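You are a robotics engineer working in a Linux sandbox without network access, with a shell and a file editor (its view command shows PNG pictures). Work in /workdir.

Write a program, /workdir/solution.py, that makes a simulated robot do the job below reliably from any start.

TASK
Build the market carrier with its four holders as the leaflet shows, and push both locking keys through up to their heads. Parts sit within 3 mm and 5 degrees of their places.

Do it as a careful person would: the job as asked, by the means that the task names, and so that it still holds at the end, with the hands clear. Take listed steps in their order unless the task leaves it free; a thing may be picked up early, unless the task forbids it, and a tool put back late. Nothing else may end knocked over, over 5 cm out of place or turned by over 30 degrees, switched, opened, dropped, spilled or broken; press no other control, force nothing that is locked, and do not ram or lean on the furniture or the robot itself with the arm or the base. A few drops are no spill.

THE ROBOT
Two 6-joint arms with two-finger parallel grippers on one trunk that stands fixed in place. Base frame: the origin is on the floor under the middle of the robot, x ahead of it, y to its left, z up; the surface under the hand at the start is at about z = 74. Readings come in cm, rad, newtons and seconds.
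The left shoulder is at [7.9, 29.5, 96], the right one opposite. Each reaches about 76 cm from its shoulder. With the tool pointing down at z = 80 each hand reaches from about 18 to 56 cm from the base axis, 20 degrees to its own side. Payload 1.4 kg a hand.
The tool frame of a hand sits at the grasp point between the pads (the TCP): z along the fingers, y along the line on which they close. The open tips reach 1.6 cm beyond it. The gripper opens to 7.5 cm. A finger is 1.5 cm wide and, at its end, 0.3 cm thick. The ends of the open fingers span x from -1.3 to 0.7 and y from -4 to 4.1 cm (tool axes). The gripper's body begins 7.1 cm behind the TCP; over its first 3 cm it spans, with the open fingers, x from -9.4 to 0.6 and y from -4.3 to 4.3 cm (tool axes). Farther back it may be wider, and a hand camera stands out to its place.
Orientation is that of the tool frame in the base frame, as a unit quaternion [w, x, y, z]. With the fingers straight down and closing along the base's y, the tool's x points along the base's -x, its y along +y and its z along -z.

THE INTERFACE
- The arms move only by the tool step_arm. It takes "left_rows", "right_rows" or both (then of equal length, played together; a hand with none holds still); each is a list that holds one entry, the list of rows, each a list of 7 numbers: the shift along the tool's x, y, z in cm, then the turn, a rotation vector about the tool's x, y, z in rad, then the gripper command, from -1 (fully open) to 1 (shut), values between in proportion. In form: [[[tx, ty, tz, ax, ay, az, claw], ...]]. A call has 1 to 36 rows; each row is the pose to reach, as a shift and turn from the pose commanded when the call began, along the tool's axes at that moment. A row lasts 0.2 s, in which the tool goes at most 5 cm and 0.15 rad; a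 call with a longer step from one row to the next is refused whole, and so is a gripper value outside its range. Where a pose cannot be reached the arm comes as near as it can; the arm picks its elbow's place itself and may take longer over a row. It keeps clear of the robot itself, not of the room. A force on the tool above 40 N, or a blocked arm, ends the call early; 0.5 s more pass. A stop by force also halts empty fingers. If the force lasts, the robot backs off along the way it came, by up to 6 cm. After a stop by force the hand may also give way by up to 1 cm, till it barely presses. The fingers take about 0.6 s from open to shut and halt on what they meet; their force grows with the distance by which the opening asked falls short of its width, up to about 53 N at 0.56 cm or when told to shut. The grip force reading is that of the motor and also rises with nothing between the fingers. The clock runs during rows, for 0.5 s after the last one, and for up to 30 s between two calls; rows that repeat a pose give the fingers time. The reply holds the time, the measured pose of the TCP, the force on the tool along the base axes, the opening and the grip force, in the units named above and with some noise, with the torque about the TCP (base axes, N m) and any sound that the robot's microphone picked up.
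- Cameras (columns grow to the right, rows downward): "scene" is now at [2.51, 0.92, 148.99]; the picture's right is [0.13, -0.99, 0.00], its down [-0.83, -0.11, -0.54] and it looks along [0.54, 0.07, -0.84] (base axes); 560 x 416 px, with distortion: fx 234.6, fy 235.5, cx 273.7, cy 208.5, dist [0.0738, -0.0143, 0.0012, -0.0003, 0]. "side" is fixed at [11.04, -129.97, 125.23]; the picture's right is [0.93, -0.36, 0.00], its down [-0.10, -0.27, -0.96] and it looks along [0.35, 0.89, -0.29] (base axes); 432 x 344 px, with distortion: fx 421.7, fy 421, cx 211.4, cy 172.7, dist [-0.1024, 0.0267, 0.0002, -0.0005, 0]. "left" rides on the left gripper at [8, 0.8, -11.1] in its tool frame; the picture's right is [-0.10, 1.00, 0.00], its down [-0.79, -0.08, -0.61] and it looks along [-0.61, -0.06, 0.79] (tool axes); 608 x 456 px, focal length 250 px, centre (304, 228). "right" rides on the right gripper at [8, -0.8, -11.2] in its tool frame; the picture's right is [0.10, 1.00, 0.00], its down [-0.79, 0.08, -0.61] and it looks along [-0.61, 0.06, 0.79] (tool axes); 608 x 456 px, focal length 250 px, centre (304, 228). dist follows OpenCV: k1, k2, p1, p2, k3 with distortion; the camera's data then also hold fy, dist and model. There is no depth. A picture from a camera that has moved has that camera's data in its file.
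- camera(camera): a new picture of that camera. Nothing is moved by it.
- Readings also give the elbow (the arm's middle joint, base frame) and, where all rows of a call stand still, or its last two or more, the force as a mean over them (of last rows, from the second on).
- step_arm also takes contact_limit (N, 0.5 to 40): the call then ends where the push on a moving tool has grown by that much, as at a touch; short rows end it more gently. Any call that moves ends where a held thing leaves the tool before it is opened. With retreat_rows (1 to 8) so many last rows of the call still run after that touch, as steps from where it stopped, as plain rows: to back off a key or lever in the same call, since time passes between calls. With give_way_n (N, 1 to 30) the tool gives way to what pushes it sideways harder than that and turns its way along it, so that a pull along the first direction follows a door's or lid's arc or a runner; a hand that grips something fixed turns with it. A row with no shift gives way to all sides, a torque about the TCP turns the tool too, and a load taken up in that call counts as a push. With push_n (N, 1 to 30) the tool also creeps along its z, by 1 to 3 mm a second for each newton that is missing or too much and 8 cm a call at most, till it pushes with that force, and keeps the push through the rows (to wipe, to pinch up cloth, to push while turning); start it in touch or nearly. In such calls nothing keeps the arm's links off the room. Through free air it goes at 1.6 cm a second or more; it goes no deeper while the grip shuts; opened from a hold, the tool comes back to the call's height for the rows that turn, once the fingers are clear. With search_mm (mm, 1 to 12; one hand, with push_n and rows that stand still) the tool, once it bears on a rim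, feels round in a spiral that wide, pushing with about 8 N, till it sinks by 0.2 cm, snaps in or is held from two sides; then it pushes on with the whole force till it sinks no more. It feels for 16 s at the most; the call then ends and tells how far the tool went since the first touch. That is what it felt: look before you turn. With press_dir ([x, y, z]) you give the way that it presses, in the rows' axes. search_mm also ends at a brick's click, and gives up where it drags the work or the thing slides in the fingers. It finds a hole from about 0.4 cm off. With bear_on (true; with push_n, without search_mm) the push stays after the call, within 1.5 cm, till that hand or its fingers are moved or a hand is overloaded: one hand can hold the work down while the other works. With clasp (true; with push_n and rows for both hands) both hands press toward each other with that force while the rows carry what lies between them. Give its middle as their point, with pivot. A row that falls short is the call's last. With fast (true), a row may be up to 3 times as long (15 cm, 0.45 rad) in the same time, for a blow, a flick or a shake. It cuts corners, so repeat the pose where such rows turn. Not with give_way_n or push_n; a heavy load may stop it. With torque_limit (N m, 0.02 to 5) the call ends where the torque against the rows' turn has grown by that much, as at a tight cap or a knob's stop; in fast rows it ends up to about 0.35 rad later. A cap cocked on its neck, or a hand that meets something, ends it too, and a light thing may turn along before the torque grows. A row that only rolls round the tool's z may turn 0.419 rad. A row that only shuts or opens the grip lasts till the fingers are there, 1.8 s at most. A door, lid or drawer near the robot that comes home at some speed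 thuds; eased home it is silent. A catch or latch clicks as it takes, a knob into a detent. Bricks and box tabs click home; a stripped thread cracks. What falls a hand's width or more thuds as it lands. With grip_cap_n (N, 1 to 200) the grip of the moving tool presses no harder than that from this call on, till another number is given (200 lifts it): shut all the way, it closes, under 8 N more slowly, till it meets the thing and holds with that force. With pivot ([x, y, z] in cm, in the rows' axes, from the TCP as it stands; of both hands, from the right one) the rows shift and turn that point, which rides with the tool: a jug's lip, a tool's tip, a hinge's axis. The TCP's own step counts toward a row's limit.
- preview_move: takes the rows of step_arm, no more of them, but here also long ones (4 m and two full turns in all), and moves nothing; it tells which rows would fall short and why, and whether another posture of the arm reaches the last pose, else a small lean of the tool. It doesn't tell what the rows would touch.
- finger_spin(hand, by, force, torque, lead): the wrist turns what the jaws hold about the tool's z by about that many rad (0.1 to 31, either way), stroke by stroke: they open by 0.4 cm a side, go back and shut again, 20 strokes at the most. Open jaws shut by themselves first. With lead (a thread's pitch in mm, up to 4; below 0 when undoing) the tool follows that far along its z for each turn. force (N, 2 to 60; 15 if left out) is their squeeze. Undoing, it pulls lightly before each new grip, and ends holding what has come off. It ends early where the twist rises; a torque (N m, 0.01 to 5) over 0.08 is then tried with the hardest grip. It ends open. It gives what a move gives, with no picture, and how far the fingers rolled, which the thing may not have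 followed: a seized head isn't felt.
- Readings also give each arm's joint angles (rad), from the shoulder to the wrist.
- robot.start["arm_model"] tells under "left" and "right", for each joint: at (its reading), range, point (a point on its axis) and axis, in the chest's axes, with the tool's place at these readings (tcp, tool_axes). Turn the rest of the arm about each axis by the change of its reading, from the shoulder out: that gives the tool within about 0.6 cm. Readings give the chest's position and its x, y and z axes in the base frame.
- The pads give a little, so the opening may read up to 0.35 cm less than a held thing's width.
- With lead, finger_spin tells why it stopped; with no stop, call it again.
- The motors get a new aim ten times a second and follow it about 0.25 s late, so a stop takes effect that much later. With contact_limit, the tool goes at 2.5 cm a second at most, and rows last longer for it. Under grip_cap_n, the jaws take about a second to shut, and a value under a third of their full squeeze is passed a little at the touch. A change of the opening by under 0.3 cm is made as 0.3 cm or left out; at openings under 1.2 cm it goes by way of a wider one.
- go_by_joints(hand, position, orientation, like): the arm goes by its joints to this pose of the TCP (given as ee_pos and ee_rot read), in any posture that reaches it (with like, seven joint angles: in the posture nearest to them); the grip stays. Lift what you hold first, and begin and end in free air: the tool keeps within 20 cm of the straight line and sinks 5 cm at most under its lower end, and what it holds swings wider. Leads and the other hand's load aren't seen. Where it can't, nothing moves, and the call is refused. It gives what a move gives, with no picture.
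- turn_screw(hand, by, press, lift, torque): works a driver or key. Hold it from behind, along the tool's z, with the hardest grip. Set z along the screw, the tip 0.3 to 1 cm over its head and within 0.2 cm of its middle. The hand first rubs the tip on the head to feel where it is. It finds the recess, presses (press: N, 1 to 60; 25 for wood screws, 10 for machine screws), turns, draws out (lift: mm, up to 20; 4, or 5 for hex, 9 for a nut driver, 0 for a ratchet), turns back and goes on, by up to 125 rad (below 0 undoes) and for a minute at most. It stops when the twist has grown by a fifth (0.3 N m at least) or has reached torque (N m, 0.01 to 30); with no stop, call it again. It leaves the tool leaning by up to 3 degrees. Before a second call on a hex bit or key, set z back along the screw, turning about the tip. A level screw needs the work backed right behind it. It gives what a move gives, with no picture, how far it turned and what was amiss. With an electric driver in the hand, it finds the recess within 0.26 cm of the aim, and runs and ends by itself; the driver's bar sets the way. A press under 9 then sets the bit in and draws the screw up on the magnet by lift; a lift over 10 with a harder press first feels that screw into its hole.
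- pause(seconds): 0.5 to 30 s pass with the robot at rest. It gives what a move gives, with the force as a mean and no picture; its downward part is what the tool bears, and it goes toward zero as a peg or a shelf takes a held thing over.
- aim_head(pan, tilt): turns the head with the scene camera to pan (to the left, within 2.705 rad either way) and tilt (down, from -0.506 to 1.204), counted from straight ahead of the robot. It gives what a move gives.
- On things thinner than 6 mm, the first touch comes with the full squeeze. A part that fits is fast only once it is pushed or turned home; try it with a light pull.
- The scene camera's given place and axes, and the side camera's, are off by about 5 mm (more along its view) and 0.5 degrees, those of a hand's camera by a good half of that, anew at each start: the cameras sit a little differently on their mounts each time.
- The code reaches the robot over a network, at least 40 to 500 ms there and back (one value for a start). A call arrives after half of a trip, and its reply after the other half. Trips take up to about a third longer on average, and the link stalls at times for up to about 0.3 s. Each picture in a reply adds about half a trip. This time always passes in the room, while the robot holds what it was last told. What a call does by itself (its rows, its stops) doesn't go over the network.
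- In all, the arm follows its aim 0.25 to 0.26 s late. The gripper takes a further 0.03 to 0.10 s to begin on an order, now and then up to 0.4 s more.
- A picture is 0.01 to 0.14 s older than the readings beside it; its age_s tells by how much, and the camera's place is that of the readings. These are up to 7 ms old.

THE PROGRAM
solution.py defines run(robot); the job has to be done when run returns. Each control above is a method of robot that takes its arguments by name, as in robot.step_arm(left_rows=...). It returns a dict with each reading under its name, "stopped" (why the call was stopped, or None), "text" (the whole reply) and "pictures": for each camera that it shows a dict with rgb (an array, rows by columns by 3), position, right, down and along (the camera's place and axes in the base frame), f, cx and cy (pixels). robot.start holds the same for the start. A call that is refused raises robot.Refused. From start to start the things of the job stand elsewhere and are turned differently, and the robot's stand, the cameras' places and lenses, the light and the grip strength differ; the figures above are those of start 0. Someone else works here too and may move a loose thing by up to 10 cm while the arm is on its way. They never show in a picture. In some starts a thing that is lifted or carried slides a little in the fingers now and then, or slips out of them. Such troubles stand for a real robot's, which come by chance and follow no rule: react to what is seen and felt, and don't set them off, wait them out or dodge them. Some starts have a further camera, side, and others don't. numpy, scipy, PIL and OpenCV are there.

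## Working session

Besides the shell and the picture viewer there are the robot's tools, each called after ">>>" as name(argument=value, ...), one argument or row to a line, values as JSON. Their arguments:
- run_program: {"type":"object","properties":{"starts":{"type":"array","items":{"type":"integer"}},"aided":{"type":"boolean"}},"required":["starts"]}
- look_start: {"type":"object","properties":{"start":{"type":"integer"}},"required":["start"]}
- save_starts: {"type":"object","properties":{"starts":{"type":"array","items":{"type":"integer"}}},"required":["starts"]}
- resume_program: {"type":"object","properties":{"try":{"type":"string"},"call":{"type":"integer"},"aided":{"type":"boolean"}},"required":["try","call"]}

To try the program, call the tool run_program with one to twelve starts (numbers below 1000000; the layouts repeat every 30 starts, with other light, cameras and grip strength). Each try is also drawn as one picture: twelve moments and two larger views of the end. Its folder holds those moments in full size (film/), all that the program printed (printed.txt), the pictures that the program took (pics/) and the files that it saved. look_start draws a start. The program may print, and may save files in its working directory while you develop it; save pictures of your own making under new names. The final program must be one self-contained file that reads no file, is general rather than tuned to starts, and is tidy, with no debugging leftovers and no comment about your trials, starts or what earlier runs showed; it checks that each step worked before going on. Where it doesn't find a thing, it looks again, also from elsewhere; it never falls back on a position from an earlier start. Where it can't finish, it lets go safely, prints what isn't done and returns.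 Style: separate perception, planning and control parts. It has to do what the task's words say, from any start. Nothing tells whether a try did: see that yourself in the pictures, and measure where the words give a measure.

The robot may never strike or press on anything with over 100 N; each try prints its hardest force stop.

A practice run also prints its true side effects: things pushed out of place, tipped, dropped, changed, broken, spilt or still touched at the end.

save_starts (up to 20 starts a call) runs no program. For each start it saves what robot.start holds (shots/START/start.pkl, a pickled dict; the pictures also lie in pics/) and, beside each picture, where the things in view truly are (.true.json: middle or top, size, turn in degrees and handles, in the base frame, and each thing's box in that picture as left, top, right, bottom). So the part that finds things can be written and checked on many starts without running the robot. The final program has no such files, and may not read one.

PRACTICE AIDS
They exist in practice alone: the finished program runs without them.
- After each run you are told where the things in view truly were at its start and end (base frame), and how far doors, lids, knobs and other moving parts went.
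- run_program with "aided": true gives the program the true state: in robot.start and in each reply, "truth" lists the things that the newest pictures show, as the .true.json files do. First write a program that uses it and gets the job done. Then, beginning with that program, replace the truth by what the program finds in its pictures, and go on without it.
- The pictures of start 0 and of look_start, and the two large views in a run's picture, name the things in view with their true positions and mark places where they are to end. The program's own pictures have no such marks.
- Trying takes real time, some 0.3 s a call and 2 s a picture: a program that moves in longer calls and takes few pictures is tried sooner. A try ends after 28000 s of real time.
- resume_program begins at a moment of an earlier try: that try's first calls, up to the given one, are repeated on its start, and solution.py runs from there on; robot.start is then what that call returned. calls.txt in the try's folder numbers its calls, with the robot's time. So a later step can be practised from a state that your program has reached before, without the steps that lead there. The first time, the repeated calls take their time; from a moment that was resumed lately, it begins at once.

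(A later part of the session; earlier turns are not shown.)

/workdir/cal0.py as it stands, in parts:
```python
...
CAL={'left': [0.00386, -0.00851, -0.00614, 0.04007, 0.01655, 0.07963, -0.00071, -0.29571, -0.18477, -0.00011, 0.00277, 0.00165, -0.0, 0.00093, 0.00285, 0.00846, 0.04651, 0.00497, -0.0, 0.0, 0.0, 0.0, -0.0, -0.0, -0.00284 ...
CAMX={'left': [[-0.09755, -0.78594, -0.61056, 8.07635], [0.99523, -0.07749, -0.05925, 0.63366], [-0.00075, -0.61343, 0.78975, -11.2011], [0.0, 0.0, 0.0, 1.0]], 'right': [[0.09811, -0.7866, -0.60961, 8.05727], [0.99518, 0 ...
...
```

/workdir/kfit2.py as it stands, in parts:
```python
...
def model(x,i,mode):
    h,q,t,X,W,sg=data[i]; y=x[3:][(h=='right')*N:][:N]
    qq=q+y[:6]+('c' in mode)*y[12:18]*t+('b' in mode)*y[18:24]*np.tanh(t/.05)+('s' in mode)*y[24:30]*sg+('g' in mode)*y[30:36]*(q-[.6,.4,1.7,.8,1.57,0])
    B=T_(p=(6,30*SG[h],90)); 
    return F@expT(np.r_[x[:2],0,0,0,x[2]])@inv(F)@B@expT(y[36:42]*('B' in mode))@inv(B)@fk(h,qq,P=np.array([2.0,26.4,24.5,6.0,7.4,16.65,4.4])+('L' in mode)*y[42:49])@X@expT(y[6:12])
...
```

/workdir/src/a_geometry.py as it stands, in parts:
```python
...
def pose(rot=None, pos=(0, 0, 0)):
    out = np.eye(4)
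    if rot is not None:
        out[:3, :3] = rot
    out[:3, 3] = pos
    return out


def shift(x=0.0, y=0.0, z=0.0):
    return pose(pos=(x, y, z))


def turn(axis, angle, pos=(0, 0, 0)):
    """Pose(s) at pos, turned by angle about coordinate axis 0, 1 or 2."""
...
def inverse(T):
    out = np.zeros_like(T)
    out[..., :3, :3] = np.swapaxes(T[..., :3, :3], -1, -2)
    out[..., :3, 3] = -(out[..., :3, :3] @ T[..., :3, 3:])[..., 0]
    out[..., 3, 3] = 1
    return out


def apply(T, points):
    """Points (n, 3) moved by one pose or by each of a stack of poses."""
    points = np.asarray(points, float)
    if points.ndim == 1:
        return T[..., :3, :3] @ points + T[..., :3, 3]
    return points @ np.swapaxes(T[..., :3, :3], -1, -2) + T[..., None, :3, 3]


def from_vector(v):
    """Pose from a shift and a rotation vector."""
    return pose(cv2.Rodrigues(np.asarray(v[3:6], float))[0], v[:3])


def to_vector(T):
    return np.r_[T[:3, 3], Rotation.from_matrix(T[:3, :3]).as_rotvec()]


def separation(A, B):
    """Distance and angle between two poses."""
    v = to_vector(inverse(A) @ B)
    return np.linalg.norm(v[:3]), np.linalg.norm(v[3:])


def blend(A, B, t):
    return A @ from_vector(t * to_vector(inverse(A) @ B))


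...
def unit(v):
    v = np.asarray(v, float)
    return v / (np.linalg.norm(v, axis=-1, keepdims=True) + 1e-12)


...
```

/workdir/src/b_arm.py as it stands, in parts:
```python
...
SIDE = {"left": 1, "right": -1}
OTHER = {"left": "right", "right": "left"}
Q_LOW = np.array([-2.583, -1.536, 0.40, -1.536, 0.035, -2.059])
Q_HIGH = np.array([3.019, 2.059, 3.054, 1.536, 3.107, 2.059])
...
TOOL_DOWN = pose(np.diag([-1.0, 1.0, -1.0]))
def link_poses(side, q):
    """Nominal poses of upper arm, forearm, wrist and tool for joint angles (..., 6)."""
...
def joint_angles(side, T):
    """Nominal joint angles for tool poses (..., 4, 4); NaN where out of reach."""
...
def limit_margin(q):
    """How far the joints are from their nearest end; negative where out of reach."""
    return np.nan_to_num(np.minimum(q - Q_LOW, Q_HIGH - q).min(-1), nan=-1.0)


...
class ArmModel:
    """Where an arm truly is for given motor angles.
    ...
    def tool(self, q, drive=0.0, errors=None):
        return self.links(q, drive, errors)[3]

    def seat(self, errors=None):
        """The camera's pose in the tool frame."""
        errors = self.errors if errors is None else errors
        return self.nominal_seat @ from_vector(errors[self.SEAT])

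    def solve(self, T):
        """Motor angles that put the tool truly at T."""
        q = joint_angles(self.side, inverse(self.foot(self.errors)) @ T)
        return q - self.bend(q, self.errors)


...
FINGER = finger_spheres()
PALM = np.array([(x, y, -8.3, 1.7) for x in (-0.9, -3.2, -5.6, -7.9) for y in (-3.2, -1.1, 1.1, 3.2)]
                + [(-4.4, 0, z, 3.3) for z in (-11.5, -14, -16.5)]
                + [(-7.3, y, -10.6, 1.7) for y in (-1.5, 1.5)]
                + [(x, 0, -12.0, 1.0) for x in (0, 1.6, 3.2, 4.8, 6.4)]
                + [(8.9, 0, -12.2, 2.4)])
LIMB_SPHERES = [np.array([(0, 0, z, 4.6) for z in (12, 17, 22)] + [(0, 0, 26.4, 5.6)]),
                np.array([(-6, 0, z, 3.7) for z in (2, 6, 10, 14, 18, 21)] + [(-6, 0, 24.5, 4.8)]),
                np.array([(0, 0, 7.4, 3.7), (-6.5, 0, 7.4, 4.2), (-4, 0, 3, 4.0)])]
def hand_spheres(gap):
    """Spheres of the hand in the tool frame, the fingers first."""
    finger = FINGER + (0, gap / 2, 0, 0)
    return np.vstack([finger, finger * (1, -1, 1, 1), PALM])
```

View /workdir/v/a.png

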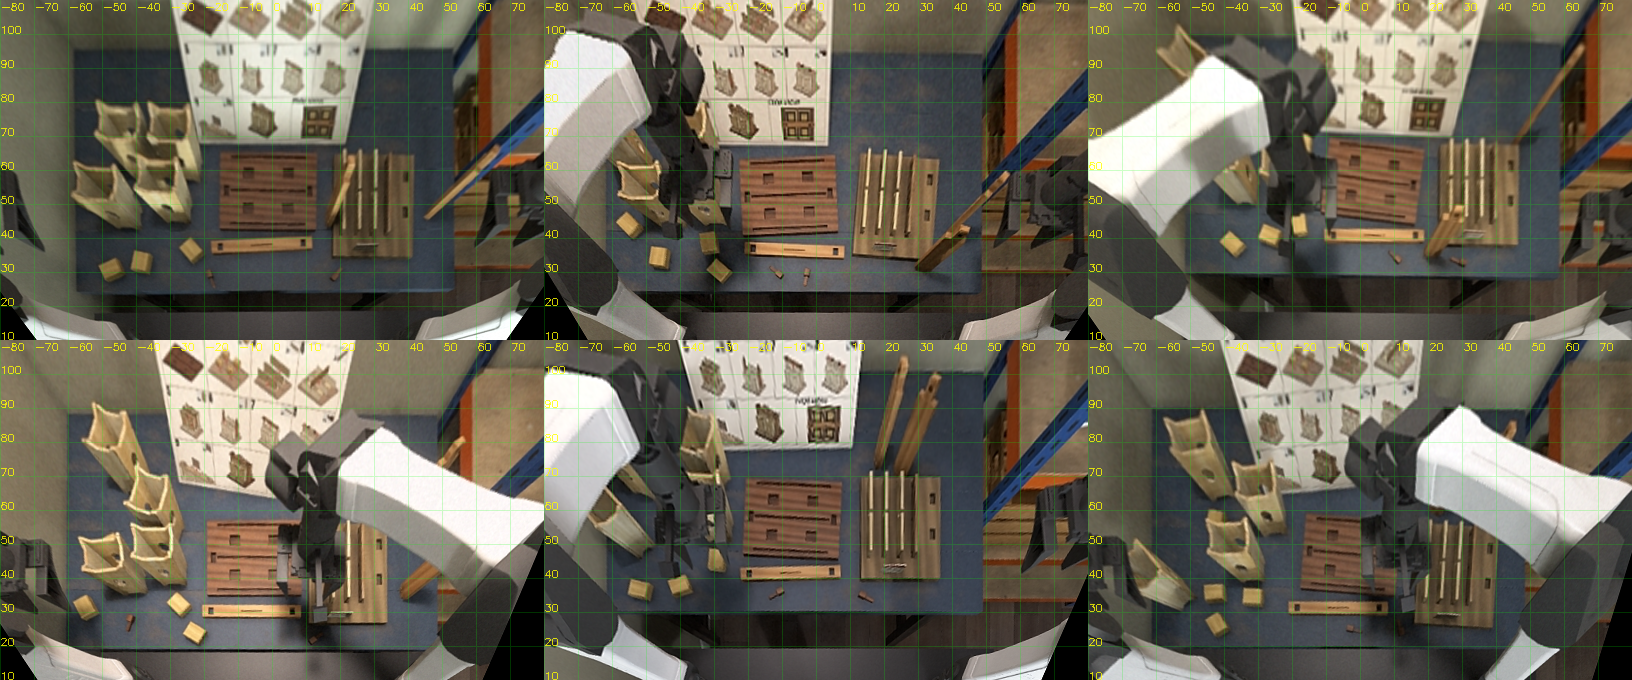

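```bash
cd /workdir; cat > src/e0_collision.py <<'E'
# ======================================================================================
# Planning: clearances and paths
# ======================================================================================

def span(x0, x1, y0, y1, z0, z1):
    """A box as (pose, half sizes) from its bounds."""
    low, high = np.array([x0, y0, z0], float), np.array([x1, y1, z1], float)
    return pose(pos=(low + high) / 2), (high - low) / 2


TRUNK = [span(-16, 16.2, -42.5, 42.5, 79, 85.7), span(-5, 4, -4.5, 4.5, 85, 160),
         span(0, 12.5, 24, 36, 85, 101), span(0, 12.5, -36, -24, 85, 101)]
LIMB_BOXES = [[span(-5, 5, -5, 5, 0, 31.5)], [span(-10.5, -1.5, -4.6, 4.6, -3, 29)],
              [span(-10.5, 4, -4, 4, -3, 11.5)],
              [span(-9.6, 1, -6.5, 6.5, -11, -4), span(-4, 1, -5.3, 5.3, -4, 1.7),
               span(-7.6, -1.2, -3.2, 3.2, -17, -11), span(-1.2, 11.2, -2.2, 2.2, -14.4, -10)]]


class Obstacles:
    """Oriented boxes, and the gaps that moving spheres keep from them."""

    def __init__(self, boxes):
        self.to_box = inverse(np.array([T for T, _ in boxes])).astype(np.float32)
        self.half = np.array([half for _, half in boxes], np.float32)

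    def gaps(self, T, spheres, reach=4.0):
        """Least gap, at most reach, of spheres that ride on each of the poses T (n, 4, 4)."""
        T, spheres = T.astype(np.float32), spheres.astype(np.float32)
        middle = (spheres[:, :3].min(0) + spheres[:, :3].max(0)) / 2
        extent = (np.linalg.norm(spheres[:, :3] - middle, axis=1) + spheres[:, 3]).max()
        local = np.abs(apply(self.to_box, apply(T, middle)))
        box, at = np.nonzero(np.linalg.norm(np.maximum(local - self.half[:, None], 0), axis=2) < extent + reach)
        out = np.full(len(T), reach)
        for i in range(0, len(box), 2000):
            b, a = box[i:i + 2000], at[i:i + 2000]
            rel = self.to_box[b] @ T[a]
            over = np.abs(rel[:, :3, :3] @ spheres[:, :3].T + rel[:, :3, 3:]) - self.half[b][:, :, None]
            gap = np.sqrt((np.maximum(over, 0) ** 2).sum(1)) + np.minimum(over.max(1), 0) - spheres[:, 3]
            np.minimum.at(out, a, gap.min(1))
        return out


def grown(spheres, by):
    return spheres + (0, 0, 0, by)


class Space:
    """The room that one arm has to move in, with its fingers' gap and what it carries."""

    PALM_MARGIN, LIMB_MARGIN, ROBOT_MARGIN = 0.4, 0.8, 1.2

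    def __init__(self, model, boxes, robot_boxes, gap, load=None):
        self.model = model
        self.things = Obstacles(boxes)
        self.robot = Obstacles(robot_boxes)
        hand = hand_spheres(gap)
        self.fingers = hand[:2 * len(FINGER)]
        self.fingers[self.fingers[:, 2] < -4, 3] += self.PALM_MARGIN / 2
        self.load = load

    def hand_gaps(self, tools, reach=4.0):
        """Gaps of the hand alone at tool poses (n, 4, 4)."""
        return np.minimum(self.things.gaps(tools, self.fingers, reach),
                          self.things.gaps(tools, grown(PALM, self.PALM_MARGIN), reach))

    def body_gaps(self, links, reach=4.0):
        """Gaps of the arm's limbs to the things, and of the whole arm to the robot."""
        gaps = [self.things.gaps(T, grown(s, self.LIMB_MARGIN), reach) for T, s in zip(links, LIMB_SPHERES)]
        outer = LIMB_SPHERES[1:] + [np.vstack([PALM, self.fingers[::4]])]
        gaps += [self.robot.gaps(T, grown(s, self.ROBOT_MARGIN), reach) for T, s in zip(links[1:], outer)]
        own_arm = Obstacles(LIMB_BOXES[0])
        gaps.append(own_arm.gaps(inverse(links[0]) @ links[3], grown(outer[-1], 0.5), reach))
        return np.min(gaps, 0)

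    def gaps(self, q, reach=4.0, with_load=True):
        """Least gap of arm, hand and load at motor angles (n, 6); negative where out of reach."""
        q = np.atleast_2d(q)
        out = np.full(len(q), -1.0)
        valid = limit_margin(q) > 0
        if valid.any():
            links = self.model.links(q[valid])
            gaps = [self.hand_gaps(links[3], reach), self.body_gaps(links, reach)]
            if with_load and self.load is not None:
                gaps += [self.things.gaps(links[3], self.load, reach), self.robot.gaps(links[3], self.load, reach)]
                gaps += [Obstacles(b).gaps(inverse(T) @ links[3], self.load, reach)
                         for T, b in zip(links[:2], LIMB_BOXES)]
            out[valid] = np.min(gaps, 0)
        return out


LEVERS = np.array([55.0, 55.0, 45.0, 28.0, 22.0, 14.0])


def travel(a, b):
    """About how far (cm) the hand's outermost points go between two postures."""
    return np.linalg.norm((np.asarray(b) - a) * LEVERS, axis=-1)


def between(a, b, step):
    return np.linspace(a, b, int(travel(a, b) / step) + 2)


def find_path(space, start, goal, rng, margin=2.2, tries=500):
    """Postures from start to goal joined by clear straight joint moves, or None.

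    The gap asked for grows from what either end has up to the margin.
    """
    end_gaps = np.minimum(space.gaps(np.array([start, goal])), margin) - 0.15

    def clear_part(a, b):
        q = between(a, b, 1.6)
        wanted = np.minimum(margin, np.minimum(end_gaps[0] + 0.12 * travel(start, q),
                                               end_gaps[1] + 0.12 * travel(goal, q)))
        bad = np.flatnonzero((space.gaps(q, margin + 0.1) < wanted) | (limit_margin(q) <= 0))
        bad = bad[bad > 0]
        return (q[bad[0] - 1], False) if len(bad) else (b, True)

    def grow(tree, target, limit):
        near = int(np.argmin(travel(np.array([q for q, _ in tree]), target)))
        origin = tree[near][0]
        aim = origin + (target - origin) * min(1.0, limit / max(travel(origin, target), 1e-6))
        reached, whole = clear_part(origin, aim)
        if whole or travel(origin, reached) > 1.0:
            tree.append((reached, near))
            return reached, whole
        return None, False

    def branch(tree):
        out, i = [], len(tree) - 1
        while i is not None:
            out.append(tree[i][0])
            i = tree[i][1]
        return out

    if clear_part(start, goal)[1]:
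        return [start, goal]
    trees = [(start, None)], [(goal, None)]
    raised = np.array([0, -0.3, -0.1, -0.1, 0, 0])
    for n in range(tries):
        a, b = trees[n % 2], trees[1 - n % 2]
        middle = start + (goal - start) * rng.uniform(-0.1, 1.1) + raised
        target = np.clip(middle + rng.normal(size=6) * (0.25 + n / 300), Q_LOW + 0.05, Q_HIGH - 0.05)
        new, _ = grow(a, target, 22.0)
        if new is not None and grow(b, new, np.inf)[1]:
            path = branch(trees[0])[::-1] + branch(trees[1])[1:]
            break
    else:
        return None
    for _ in range(30):
        i, j = np.sort(rng.integers(0, len(path) - 1, 2))
        a = path[i] + (path[i + 1] - path[i]) * rng.uniform()
        b = path[j] + (path[j + 1] - path[j]) * rng.uniform()
        if j > i and clear_part(a, b)[1]:
            path = path[:i + 1] + [a, b] + path[j + 1:]
    short = [path[0]]
    while len(path) > 1:
        k = next((k for k in range(len(path) - 1, 1, -1) if clear_part(path[0], path[k])[1]), 1)
        path = path[k:]
        short.append(path[0])
    return short


E
cat > exp_base.py <<'E'
import pickle,time
np.set_printoptions(suppress=True,linewidth=170,precision=2)
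def q2R(q): return Rotation.from_quat([q[1],q[2],q[3],q[0]]).as_matrix()
def toolR(yaw,pitch,roll=0,P=(0,0,0)): return pose(pos=P)@turn(2,np.radians(yaw))@turn(1,-np.radians(pitch))@TOOL_DOWN@turn(2,np.radians(roll))
FRIC=np.array([6,17,17,13,10,10])*1e-3
def flat(x,y,yaw,z=74): return turn(2,np.radians(yaw),(x,y,z))
class X:
    def __init__(s,robot):
        s.robot=robot; s.r=robot.start; s.log=[]; s.rng=np.random.default_rng(0); s.M={}; s.trace=[]
        for h in SIDE:
            y=np.array(CAL[h]); m=ArmModel(h,np.array(CAMX[h])); m.errors=np.r_[y[36:42],y[:6],y[12:18],y[24:30],y[6:12]]; s.M[h]=m
        s.cmd={h:s.read(h) for h in SIDE}; s.gap={h:7.5 for h in SIDE}; s.load={h:None for h in SIDE}
        s.things={}
        def add(n,x,y,yaw,size,z=74): s.things[n]=(flat(x,y,yaw,z+size[2]/2),np.array(size)/2)
        add('floor',41.5,7.9,-93,(27.4,21.6,1.8)); add('rack',35.5,-22,0,(31,24,2.3)); add('bar',25.6,6.5,-90,(28.6,3.4,1.6))
        for i,y in enumerate((-13.1,-17.3,-21.5)): add('div%d'%i,37.8,y,0,(21.2,.8,4.8),75)
        add('cross',37.8,-25.7,0,(21.4,.8,4),75); add('card',23,-19.4,-90,(6,.4,5),75.4)
        add('up0',54.5,-29.1,101,(1.4,4.6,22.7)); add('up1',50.9,-40.3,-132,(1.4,4.6,22.7))
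        add('key0',19,14.1,-51,(4.8,1.6,1.8)); add('key1',19.3,22.3,97,(4.8,1.6,1.8))
        for i,a in enumerate([(26.5,27.8,-94),(25.5,47.7,55),(23.5,37.5,110),(69.3,42.9,-99)]): add('block%d'%i,*a,(5.3,4.4,3.2))
        for i,a in enumerate([(36.7,29.1,0),(37.4,44.7,11),(48.4,29.4,-4),(50,42,-5)]): add('holder%d'%i,*a,(8.1,9.6,15.8))
        s.room=[span(0,100,-60,80,60,74),span(0,100,68,80,60,200),span(20,100,-70,-46,60,200),(turn(1,np.radians(40),(69,13,82)),np.array([3,22,17]))]
    def read(s,h): return pose(q2R(s.r[h+'_ee_rot']),s.r[h+'_ee_pos'])
    def q(s,h): return joint_angles(SIDE[h],s.read(h))
    def qc(s,h): return joint_angles(SIDE[h],s.cmd[h])
    def T(s,h): return s.M[h].tool(s.q(h))
    def space(s,h,skip=(),gap=None):
        o=OTHER[h]; rb=TRUNK+[(T@B,hf) for T,bs in zip(s.M[o].links(s.q(o)),LIMB_BOXES) for B,hf in bs]
        return Space(s.M[h],s.room+[b for n,b in s.things.items() if n not in skip],rb,min(max(s.gap[h],0),7.5) if gap is None else gap,s.load[h])
    def play(s,h,Q,**kw):
        Ts=[s.cmd[h]]
        for T in link_poses(SIDE[h],np.array(Q))[3]:
            d,a=separation(Ts[-1],T); n=int(max(d/4.8,a/.145))+1; A=Ts[-1]
            Ts+=[blend(A,T,(k+1)/n) for k in range(n)]
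        Ts=Ts[1:]
        for i in range(0,len(Ts),36):
            rows=[[*map(float,to_vector(inverse(s.cmd[h])@T)),float(np.clip(1-s.gap[h]/3.75,-1,1))] for T in Ts[i:i+36]]
            s.r=s.robot.step_arm(**{h+'_rows':[rows]},**kw); s.cmd[h]=Ts[i:i+36][-1]
            n=s.notes()
            if n: print('NOTE',n)
            if s.r['stopped'] or any('reach' in k for k in n): s.cmd[h]=s.read(h); return False
        return True
    def notes(s): return {k:v for k,v in s.r.items() if isinstance(v,str) and k!='text'}
    def follow(s,h,path,step=3.5,**kw):
        Q=np.vstack([between(a,b,step)[1:] for a,b in zip(path,path[1:])]); V=np.diff(np.vstack([path[0],Q]),axis=0)
        Q=Q+FRIC*np.tanh(V/.001)
        return s.play(h,np.clip(np.vstack([Q,Q[-1:]]),Q_LOW,Q_HIGH),**kw)
    def go(s,h,T):
        q=s.M[h].solve(T) if np.ndim(T)==2 else T; sp=s.space(h); g=sp.gaps(q)[0]
        if g<0.3: print('blocked goal',g,q); return False
        t=time.time(); path=find_path(sp,s.q(h),q,s.rng)
        if path is None: print('no path'); return False
        ok=s.follow(h,path); s.trace.append(('go',h,q,s.q(h),s.qc(h))); return ok
    def line(s,h,T,step=1.0,**kw):
        A=s.T(h); d,a=separation(A,T); n=int(max(d,a*15)/step)+1
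        Q=s.M[h].solve(np.array([blend(A,T,k/n) for k in range(n+1)]))
        ok=s.follow(h,Q,9,**kw); s.trace.append(('line',h,Q[-1],s.q(h),s.qc(h))); return ok
    def settle(s,h,T,n=4,tol=.15):
        g=s.M[h].solve(T)
        for k in range(n):
            d,a=separation(T,s.T(h))
            if d<tol and a<.012: break
            e=g-s.q(h); c=np.where(np.abs(e)>.002,g+FRIC*np.sign(e),g)
            again=(np.sign(e)==np.sign(s.qc(h)-s.q(h)))&(np.abs(e)>.002)&(np.abs(s.qc(h)-s.q(h))>FRIC*.7)
            c=np.where(again,s.qc(h)+e,c); s.play(h,[c,c]); s.trace.append(('settle',h,g,s.q(h),s.qc(h)))
        print('  settled',k,s.T(h)[:3,3]-T[:3,3],np.degrees(separation(T,s.T(h))[1]).round(2))
    def grip(s,h,gap,**kw):
        s.gap[h]=gap; s.play(h,[s.qc(h)]*(3 if not kw else 6),**kw); print('grip',s.r[h+'_finger_gap'],s.r[h+'_grip_force'])
    def snap(s,c,tag=''):
        r=s.robot.camera(camera=c); p=r['pictures'][c]
        s.log.append(dict(cam=c,tag=tag,pic=p,r={k:v for k,v in s.r.items() if k not in('pictures','text')},truth=r.get('truth'),cmd=dict(s.cmd)))
    def save(s): pickle.dump(s.log,open('log.pkl','wb')); pickle.dump(s.trace,open('trace.pkl','wb'))
    def view(s,h,P,d,dist,skip=()):
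        """posture whose camera sees P from direction d"""
        d=unit(d); n=1500; w=unit(np.c_[s.rng.uniform(-.35,.35,n),s.rng.uniform(-.6,-.25,n),np.ones(n)]); Ts=[]
        for k in range(n):
            dd=unit(d+s.rng.normal(size=3)*.12); ax=np.cross(w[k],-dd); R=Rotation.from_rotvec(unit(ax)*np.arccos(w[k]@-dd)).as_matrix()@Rotation.from_rotvec(w[k]*s.rng.uniform(-np.pi,np.pi)).as_matrix()
            Ts.append(pose(R,np.array(P)+dd*dist)@inverse(s.M[h].seat()))
        Q=s.M[h].solve(np.array(Ts)); Q=Q[limit_margin(Q)>.08]
        if not len(Q): return None
        g=s.space(h).gaps(Q,2.5); 
        return Q[g.argmax()] if g.max()>1.2 else None
    def look(s,h,P,d,dist,tag):
        for k in (1,1.2,1.45):
            q=s.view(h,P,d,dist*k)
            if q is not None and s.go(h,q): s.snap(h,tag); return True
        print('no view',tag,d)
    def park(s,h): s.go(h,np.array([0,-.6,1.9,.7,1.57,0]))
    def pick(s,h,name,T,gap,up=6,cap=None):
        s.gap[h]=gap; A=shift(0,0,up)@T
        print('pick',name,s.space(h,[name]).gaps(s.M[h].solve(np.array([A,shift(0,0,up/2)@T,T]))))
        assert s.go(h,A); s.settle(h,A,2); s.snap(h,name+' pre'); s.line(h,shift(0,0,3)@T); s.settle(h,shift(0,0,3)@T,3); s.line(h,T); s.settle(h,T); s.snap(h,name+' at')
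        s.grip(h,0,**({'grip_cap_n':cap} if cap else {})); s.snap(h,name+' held'); s.T0=s.T(h)
        B,hf=s.things.pop(name); s.held=(name,B,hf); pts=np.array(list(itertools.product(*[np.linspace(-a,a,int(a)+2) for a in hf])))
        s.load[h]=np.c_[apply(inverse(s.T0)@B,pts),np.full(len(pts),.2)]
        s.line(h,shift(0,0,up)@s.T0); s.snap(h,name+' lift')
    def putback(s,h,gap,up=6):
        s.go(h,shift(0,0,up)@s.T0); s.line(h,shift(0,0,1)@s.T0); s.settle(h,shift(0,0,1)@s.T0); s.line(h,s.T0,.4); s.grip(h,gap); s.load[h]=None
        s.line(h,shift(0,0,up)@s.T(h)); s.things[s.held[0]]=s.held[1:]
    def inspect(s,h,Tw,Pw,dirs,dist,tag):
        """Tw: where the hand goes; Pw: list of points, dirs: directions, in the world as it was at the pick"""
        assert s.go(h,Tw); D=s.T(h)@inverse(s.T0); o=OTHER[h]; s.gap[o]=0; s.snap(h,tag+' own')
        s.things['held']=(D@s.held[1],s.held[2])
        for P,d in zip(Pw,dirs): s.look(o,apply(D,P),D[:3,:3]@np.array(d,float),dist,tag)
        s.park(o); del s.things['held']
E
cat > main0.py <<'E'
def run(robot):
  x=X(robot)
  try:
    x.gap['left']=x.gap['right']=0
    x.park('left'); x.park('right'); x.snap('scene','parked')
    for d in [(-1,0,.5),(-1,-1,.5),(0,-1,.3),(0,-1,1),(-1,0,2),(0,0,1),(-.3,-1,.1)]: x.look('left',(36.7,29.1,83),d,21,'holder')
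    for d in [(0,-1,.3),(-1,-1,1),(0,0,1),(.5,-1,.25)]: x.look('left',(26.5,27.8,76),d,13,'block')
    for d in [(0,0,1),(1,-.2,.5),(1,-1,.4)]: x.look('left',(19.3,22.3,75),d,15,'key')
    for d in [(0,0,1),(.4,-1,.3),(1,.5,.7)]: x.look('left',(19,14.1,75),d,15,'key')
    for y in (18,6.5,-5): x.look('left',(25.6,y,75.6),(0,0,1),15,'bar')
    x.park('left')
    for z,dz in ((76,.5),(94,.2)):
        for d in [(-1,0,dz),(-.3,1,dz),(-1,1,dz*2)]: x.look('right',(54.5,-29.1,z),d,15,'upright')
    for d in [(-1,0,1),(0,1,.7),(0,0,1),(0,-1,.6)]: x.look('right',(38,-20,78),d,20,'rack')
    for d in [(1,0,1),(0,1,.7),(0,0,1)]: x.look('right',(23,-19.4,78),d,14,'card')
  finally: x.save()
E
cat > mkexp.sh <<'E'
(cat src/a_geometry.py src/b_arm.py src/e0_collision.py; grep -E '^(CAL|CAMX)=' cal0.py; cat exp_base.py main0.py) > solution.py
E
cat > fake.py <<'E'
# kinematic stand-in: plays the rows exactly
exec(open('solution.py').read())
class Fake:
    def __init__(s):
        s.start=pickle.load(open('shots/2/start.pkl','rb')); s.r=dict(s.start); s.n=0; s.rows=0
    def step_arm(s,**k):
        r=dict(s.r); r['stopped']=None
        for h in SIDE:
            if h+'_rows' in k:
                T=pose(q2R(r[h+'_ee_rot']),r[h+'_ee_pos']); s.c=getattr(s,'c',{}); T=s.c.get(h,T)@from_vector(k[h+'_rows'][0][-1]); s.c[h]=T; s.rows+=len(k[h+'_rows'][0])
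                q=joint_angles(SIDE[h],pose(q2R(r[h+'_ee_rot']),r[h+'_ee_pos']))
                T0=T@inverse(from_vector(k[h+'_rows'][0][-1]))
                for row in k[h+'_rows'][0]:
                    c=joint_angles(SIDE[h],T0@from_vector(row)); q=np.clip(q,c-FRIC,c+FRIC)
                T=link_poses(SIDE[h],q)[3]
                q=Rotation.from_matrix(T[:3,:3]).as_quat(); r[h+'_ee_rot']=[q[3],*q[:3]]; r[h+'_ee_pos']=T[:3,3]
        s.r=r; s.n+=1; return r
    def camera(s,camera): return {'pictures':{camera:None}}
    def pause(s,seconds): return s.r
f=Fake(); t=time.time(); run(f); print(f.n,f.rows,time.time()-t)
E
sh mkexp.sh; python3 fake.py
```

```text
no view block (0.5, -1, 0.25)
no view key (1, -1, 0.4)
36 763 5.302282810211182
```

```bash
cd /workdir; ls; ls src runs; cat src/a_geometry.py; cat src/b_arm.py
```

```text
cal0.py
cal2.pkl
cams6.pkl
cams6b.pkl
chk.py
ctl0.py
ed.py
exp_base.py
fake.py
fl1.py
fl2.py
gr.py
grmodel.py
kfit.py
kfit2.py
kin.py
log.pkl
main0.py
mkexp.sh
mont.py
pics
plot.py
room.py
runs
shots
solution.py
src
start0
tools.py
trace.pkl
up.py
v
runs:
003_start3
004_start3
005_start2
006_start2
007_start2
008_start2
009_start2
010_start2

src:
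a_geometry.py
b_arm.py
e0_collision.py
"""Builds the market carrier from its kit with two arms and their cameras.

Lengths are in cm and angles in rad. Poses are 4 x 4 matrices in the base frame.
The sections are: geometry, the arm's model, the parts' shapes, perception, planning,
control, and the job itself.
"""
import itertools

import cv2
import numpy as np
from scipy.spatial import ConvexHull
from scipy.spatial.transform import Rotation

# ======================================================================================
# Geometry
# ======================================================================================

EYE = np.eye(4)
UP = np.array([0.0, 0.0, 1.0])


def pose(rot=None, pos=(0, 0, 0)):
    out = np.eye(4)
    if rot is not None:
        out[:3, :3] = rot
    out[:3, 3] = pos
    return out


def shift(x=0.0, y=0.0, z=0.0):
    return pose(pos=(x, y, z))


def turn(axis, angle, pos=(0, 0, 0)):
    """Pose(s) at pos, turned by angle about coordinate axis 0, 1 or 2."""
    angle = np.asarray(angle, float)
    out = np.zeros(angle.shape + (4, 4))
    i, j = (axis + 1) % 3, (axis + 2) % 3
    out[..., axis, axis] = out[..., 3, 3] = 1
    out[..., i, i] = out[..., j, j] = np.cos(angle)
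    out[..., j, i] = np.sin(angle)
    out[..., i, j] = -out[..., j, i]
    out[..., :3, 3] = pos
    return out


def inverse(T):
    out = np.zeros_like(T)
    out[..., :3, :3] = np.swapaxes(T[..., :3, :3], -1, -2)
    out[..., :3, 3] = -(out[..., :3, :3] @ T[..., :3, 3:])[..., 0]
    out[..., 3, 3] = 1
    return out


def apply(T, points):
    """Points (n, 3) moved by one pose or by each of a stack of poses."""
    points = np.asarray(points, float)
    if points.ndim == 1:
        return T[..., :3, :3] @ points + T[..., :3, 3]
    return points @ np.swapaxes(T[..., :3, :3], -1, -2) + T[..., None, :3, 3]


def from_vector(v):
    """Pose from a shift and a rotation vector."""
    return pose(cv2.Rodrigues(np.asarray(v[3:6], float))[0], v[:3])


def to_vector(T):
    return np.r_[T[:3, 3], Rotation.from_matrix(T[:3, :3]).as_rotvec()]


def separation(A, B):
    """Distance and angle between two poses."""
    v = to_vector(inverse(A) @ B)
    return np.linalg.norm(v[:3]), np.linalg.norm(v[3:])


def blend(A, B, t):
    return A @ from_vector(t * to_vector(inverse(A) @ B))


def adjoint(T):
    """Maps a small motion given in the axes of T to the outer frame."""
    out = np.zeros((6, 6))
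    out[:3, :3] = out[3:, 3:] = T[:3, :3]
    out[:3, 3:] = np.cross(T[:3, 3], T[:3, :3], axisb=0, axisc=0)
    return out


def unit(v):
    v = np.asarray(v, float)
    return v / (np.linalg.norm(v, axis=-1, keepdims=True) + 1e-12)


def heading(T):
    return np.arctan2(T[1, 0], T[0, 0])


def wrap(angle, period=2 * np.pi):
    return (angle + period / 2) % period - period / 2


# ======================================================================================
# The arm's model
# ======================================================================================

SIDE = {"left": 1, "right": -1}
OTHER = {"left": "right", "right": "left"}
Q_LOW = np.array([-2.583, -1.536, 0.40, -1.536, 0.035, -2.059])
Q_HIGH = np.array([3.019, 2.059, 3.054, 1.536, 3.107, 2.059])
FULL_GAP = 7.5
TOOL_DOWN = pose(np.diag([-1.0, 1.0, -1.0]))


def link_poses(side, q):
    """Nominal poses of upper arm, forearm, wrist and tool for joint angles (..., 6)."""
    q = np.asarray(q, float)
    upper = turn(2, -side * q[..., 0], (6, 30 * side, 96)) @ turn(1, q[..., 1], (2, 0, 0))
    fore = upper @ turn(1, q[..., 2], (0, 0, 26.4))
    wrist = fore @ turn(1, q[..., 3], (-6, 0, 24.5))
    tool = (wrist @ turn(0, -side * (q[..., 4] - np.pi / 2), (0, 0, 7.4))
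            @ turn(2, -side * q[..., 5]) @ shift(4.4, 0, 16.65))
    return upper, fore, wrist, tool


def joint_angles(side, T):
    """Nominal joint angles for tool poses (..., 4, 4); NaN where out of reach."""
    w = apply(T, (-4.4, 0, -16.65)) - (6, 30 * side, 96)
    azimuth = np.arctan2(w[..., 1], w[..., 0])
    local = turn(2, -azimuth) @ T
    pitch = (np.arctan2(local[..., 0, 2], local[..., 2, 2]) + 0.5) % (2 * np.pi) - 0.5
    swing = np.arcsin(np.clip(-local[..., 1, 2], -1, 1))
    out = np.hypot(w[..., 0], w[..., 1]) - 2 - 7.4 * np.sin(pitch)
    up = w[..., 2] - 7.4 * np.cos(pitch)
    a, b, crank = 26.4, np.hypot(24.5, 6), np.arctan2(6, 24.5)
    cosine = (out ** 2 + up ** 2 - a * a - b * b) / (2 * a * b)
    bend = np.arccos(np.where(np.abs(cosine) <= 1, cosine, np.nan))
    shoulder = np.arctan2(out, up) - np.arctan2(b * np.sin(bend), a + b * np.cos(bend))
    rest = turn(0, -swing) @ turn(1, -pitch) @ local
    roll = np.arctan2(rest[..., 1, 0], rest[..., 0, 0])
    return np.stack([-side * azimuth, shoulder, bend + crank, pitch - shoulder - bend - crank,
                     np.pi / 2 - side * swing, -side * roll], -1)


def limit_margin(q):
    """How far the joints are from their nearest end; negative where out of reach."""
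    return np.nan_to_num(np.minimum(q - Q_LOW, Q_HIGH - q).min(-1), nan=-1.0)


def gravity_torques(q):
    """Approximate torques (N m) that the arm's weight puts on its joints."""
    pitch = q[..., 1] + q[..., 2] + q[..., 3]
    swing = q[..., 4] - np.pi / 2
    wrist = (0.95 + 0.45 * np.cos(swing)) * np.sin(pitch)
    elbow = wrist + 4.6 * np.sin(q[..., 1] + q[..., 2] - 0.27)
    shoulder = elbow + 8.0 * np.sin(q[..., 1])
    zero = np.zeros_like(pitch)
    return np.stack([zero, shoulder, elbow, wrist, 0.45 * np.sin(swing) * np.cos(pitch), zero], -1)


class ArmModel:
    """Where an arm truly is for given motor angles.

    The errors are the place of its foot, the joints' zeros, their sag under load, their
    play, and the camera's seat on the hand. Perception estimates them as the work goes on.
    """

    FOOT, ZERO, SAG, PLAY, SEAT = (slice(i, i + 6) for i in range(0, 30, 6))
    SPREAD = np.r_[0.7, 0.7, 0.5, 0.012, 0.016, 0.003,
                   0.015, 0.015, 0.015, 0.03, 0.035, 0.06,
                   1e-6, 0.002, 0.002, 0.012, 0.015, 1e-6,
                   [0.0012] * 6,
                   0.25, 0.25, 0.25, 0.004, 0.004, 0.004]

    def __init__(self, hand, camera_seat):
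        self.side = SIDE[hand]
        self.nominal_seat = camera_seat
        self.errors = np.zeros(30)
        self.errors[self.PLAY] = -0.0012

    def foot(self, errors):
        at = shift(6, 30 * self.side, 90)
        return at @ from_vector(errors[self.FOOT]) @ inverse(at)

    def bend(self, q, errors):
        return errors[self.ZERO] + errors[self.SAG] * gravity_torques(q)

    def links(self, q, drive=0.0, errors=None):
        """True link poses; drive is the sign of each joint's last motion."""
        errors = self.errors if errors is None else errors
        foot = self.foot(errors)
        true_q = q + self.bend(q, errors) + errors[self.PLAY] * drive
        return [foot @ T for T in link_poses(self.side, true_q)]

    def tool(self, q, drive=0.0, errors=None):
        return self.links(q, drive, errors)[3]

    def seat(self, errors=None):
        """The camera's pose in the tool frame."""
        errors = self.errors if errors is None else errors
        return self.nominal_seat @ from_vector(errors[self.SEAT])

    def solve(self, T):
        """Motor angles that put the tool truly at T."""
        q = joint_angles(self.side, inverse(self.foot(self.errors)) @ T)
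        return q - self.bend(q, self.errors)


def finger_spheres():
    """Spheres (x, y, z, radius) that fill the +y finger, with its pad at y = 0."""
    out = []
    for z, back, thick in [(1.42, -0.9, 0.36), (1.0, -1.1, 0.42), (0.5, -1.35, 0.5),
                           (-0.1, -1.7, 0.66), (-0.9, -2.2, 0.9), (-1.9, -2.8, 1.3),
                           (-3.1, -3.8, 1.8), (-4.5, -5.6, 2.3), (-6.1, -8.9, 2.6)]:
        radius = thick / 2
        first, last = 0.65 - radius, back + radius - 0.1
        for x in np.linspace(first, last, int((first - last) / max(1.3 * radius, 0.4)) + 2):
            out.append((x, radius, z, radius))
    return np.array(out)


FINGER = finger_spheres()
PALM = np.array([(x, y, -8.3, 1.7) for x in (-0.9, -3.2, -5.6, -7.9) for y in (-3.2, -1.1, 1.1, 3.2)]
                + [(-4.4, 0, z, 3.3) for z in (-11.5, -14, -16.5)]
                + [(-7.3, y, -10.6, 1.7) for y in (-1.5, 1.5)]
                + [(x, 0, -12.0, 1.0) for x in (0, 1.6, 3.2, 4.8, 6.4)]
                + [(8.9, 0, -12.2, 2.4)])
LIMB_SPHERES = [np.array([(0, 0, z, 4.6) for z in (12, 17, 22)] + [(0, 0, 26.4, 5.6)]),
                np.array([(-6, 0, z, 3.7) for z in (2, 6, 10, 14, 18, 21)] + [(-6, 0, 24.5, 4.8)]),
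                np.array([(0, 0, 7.4, 3.7), (-6.5, 0, 7.4, 4.2), (-4, 0, 3, 4.0)])]


def hand_spheres(gap):
    """Spheres of the hand in the tool frame, the fingers first."""
    finger = FINGER + (0, gap / 2, 0, 0)
    return np.vstack([finger, finger * (1, -1, 1, 1), PALM])
```

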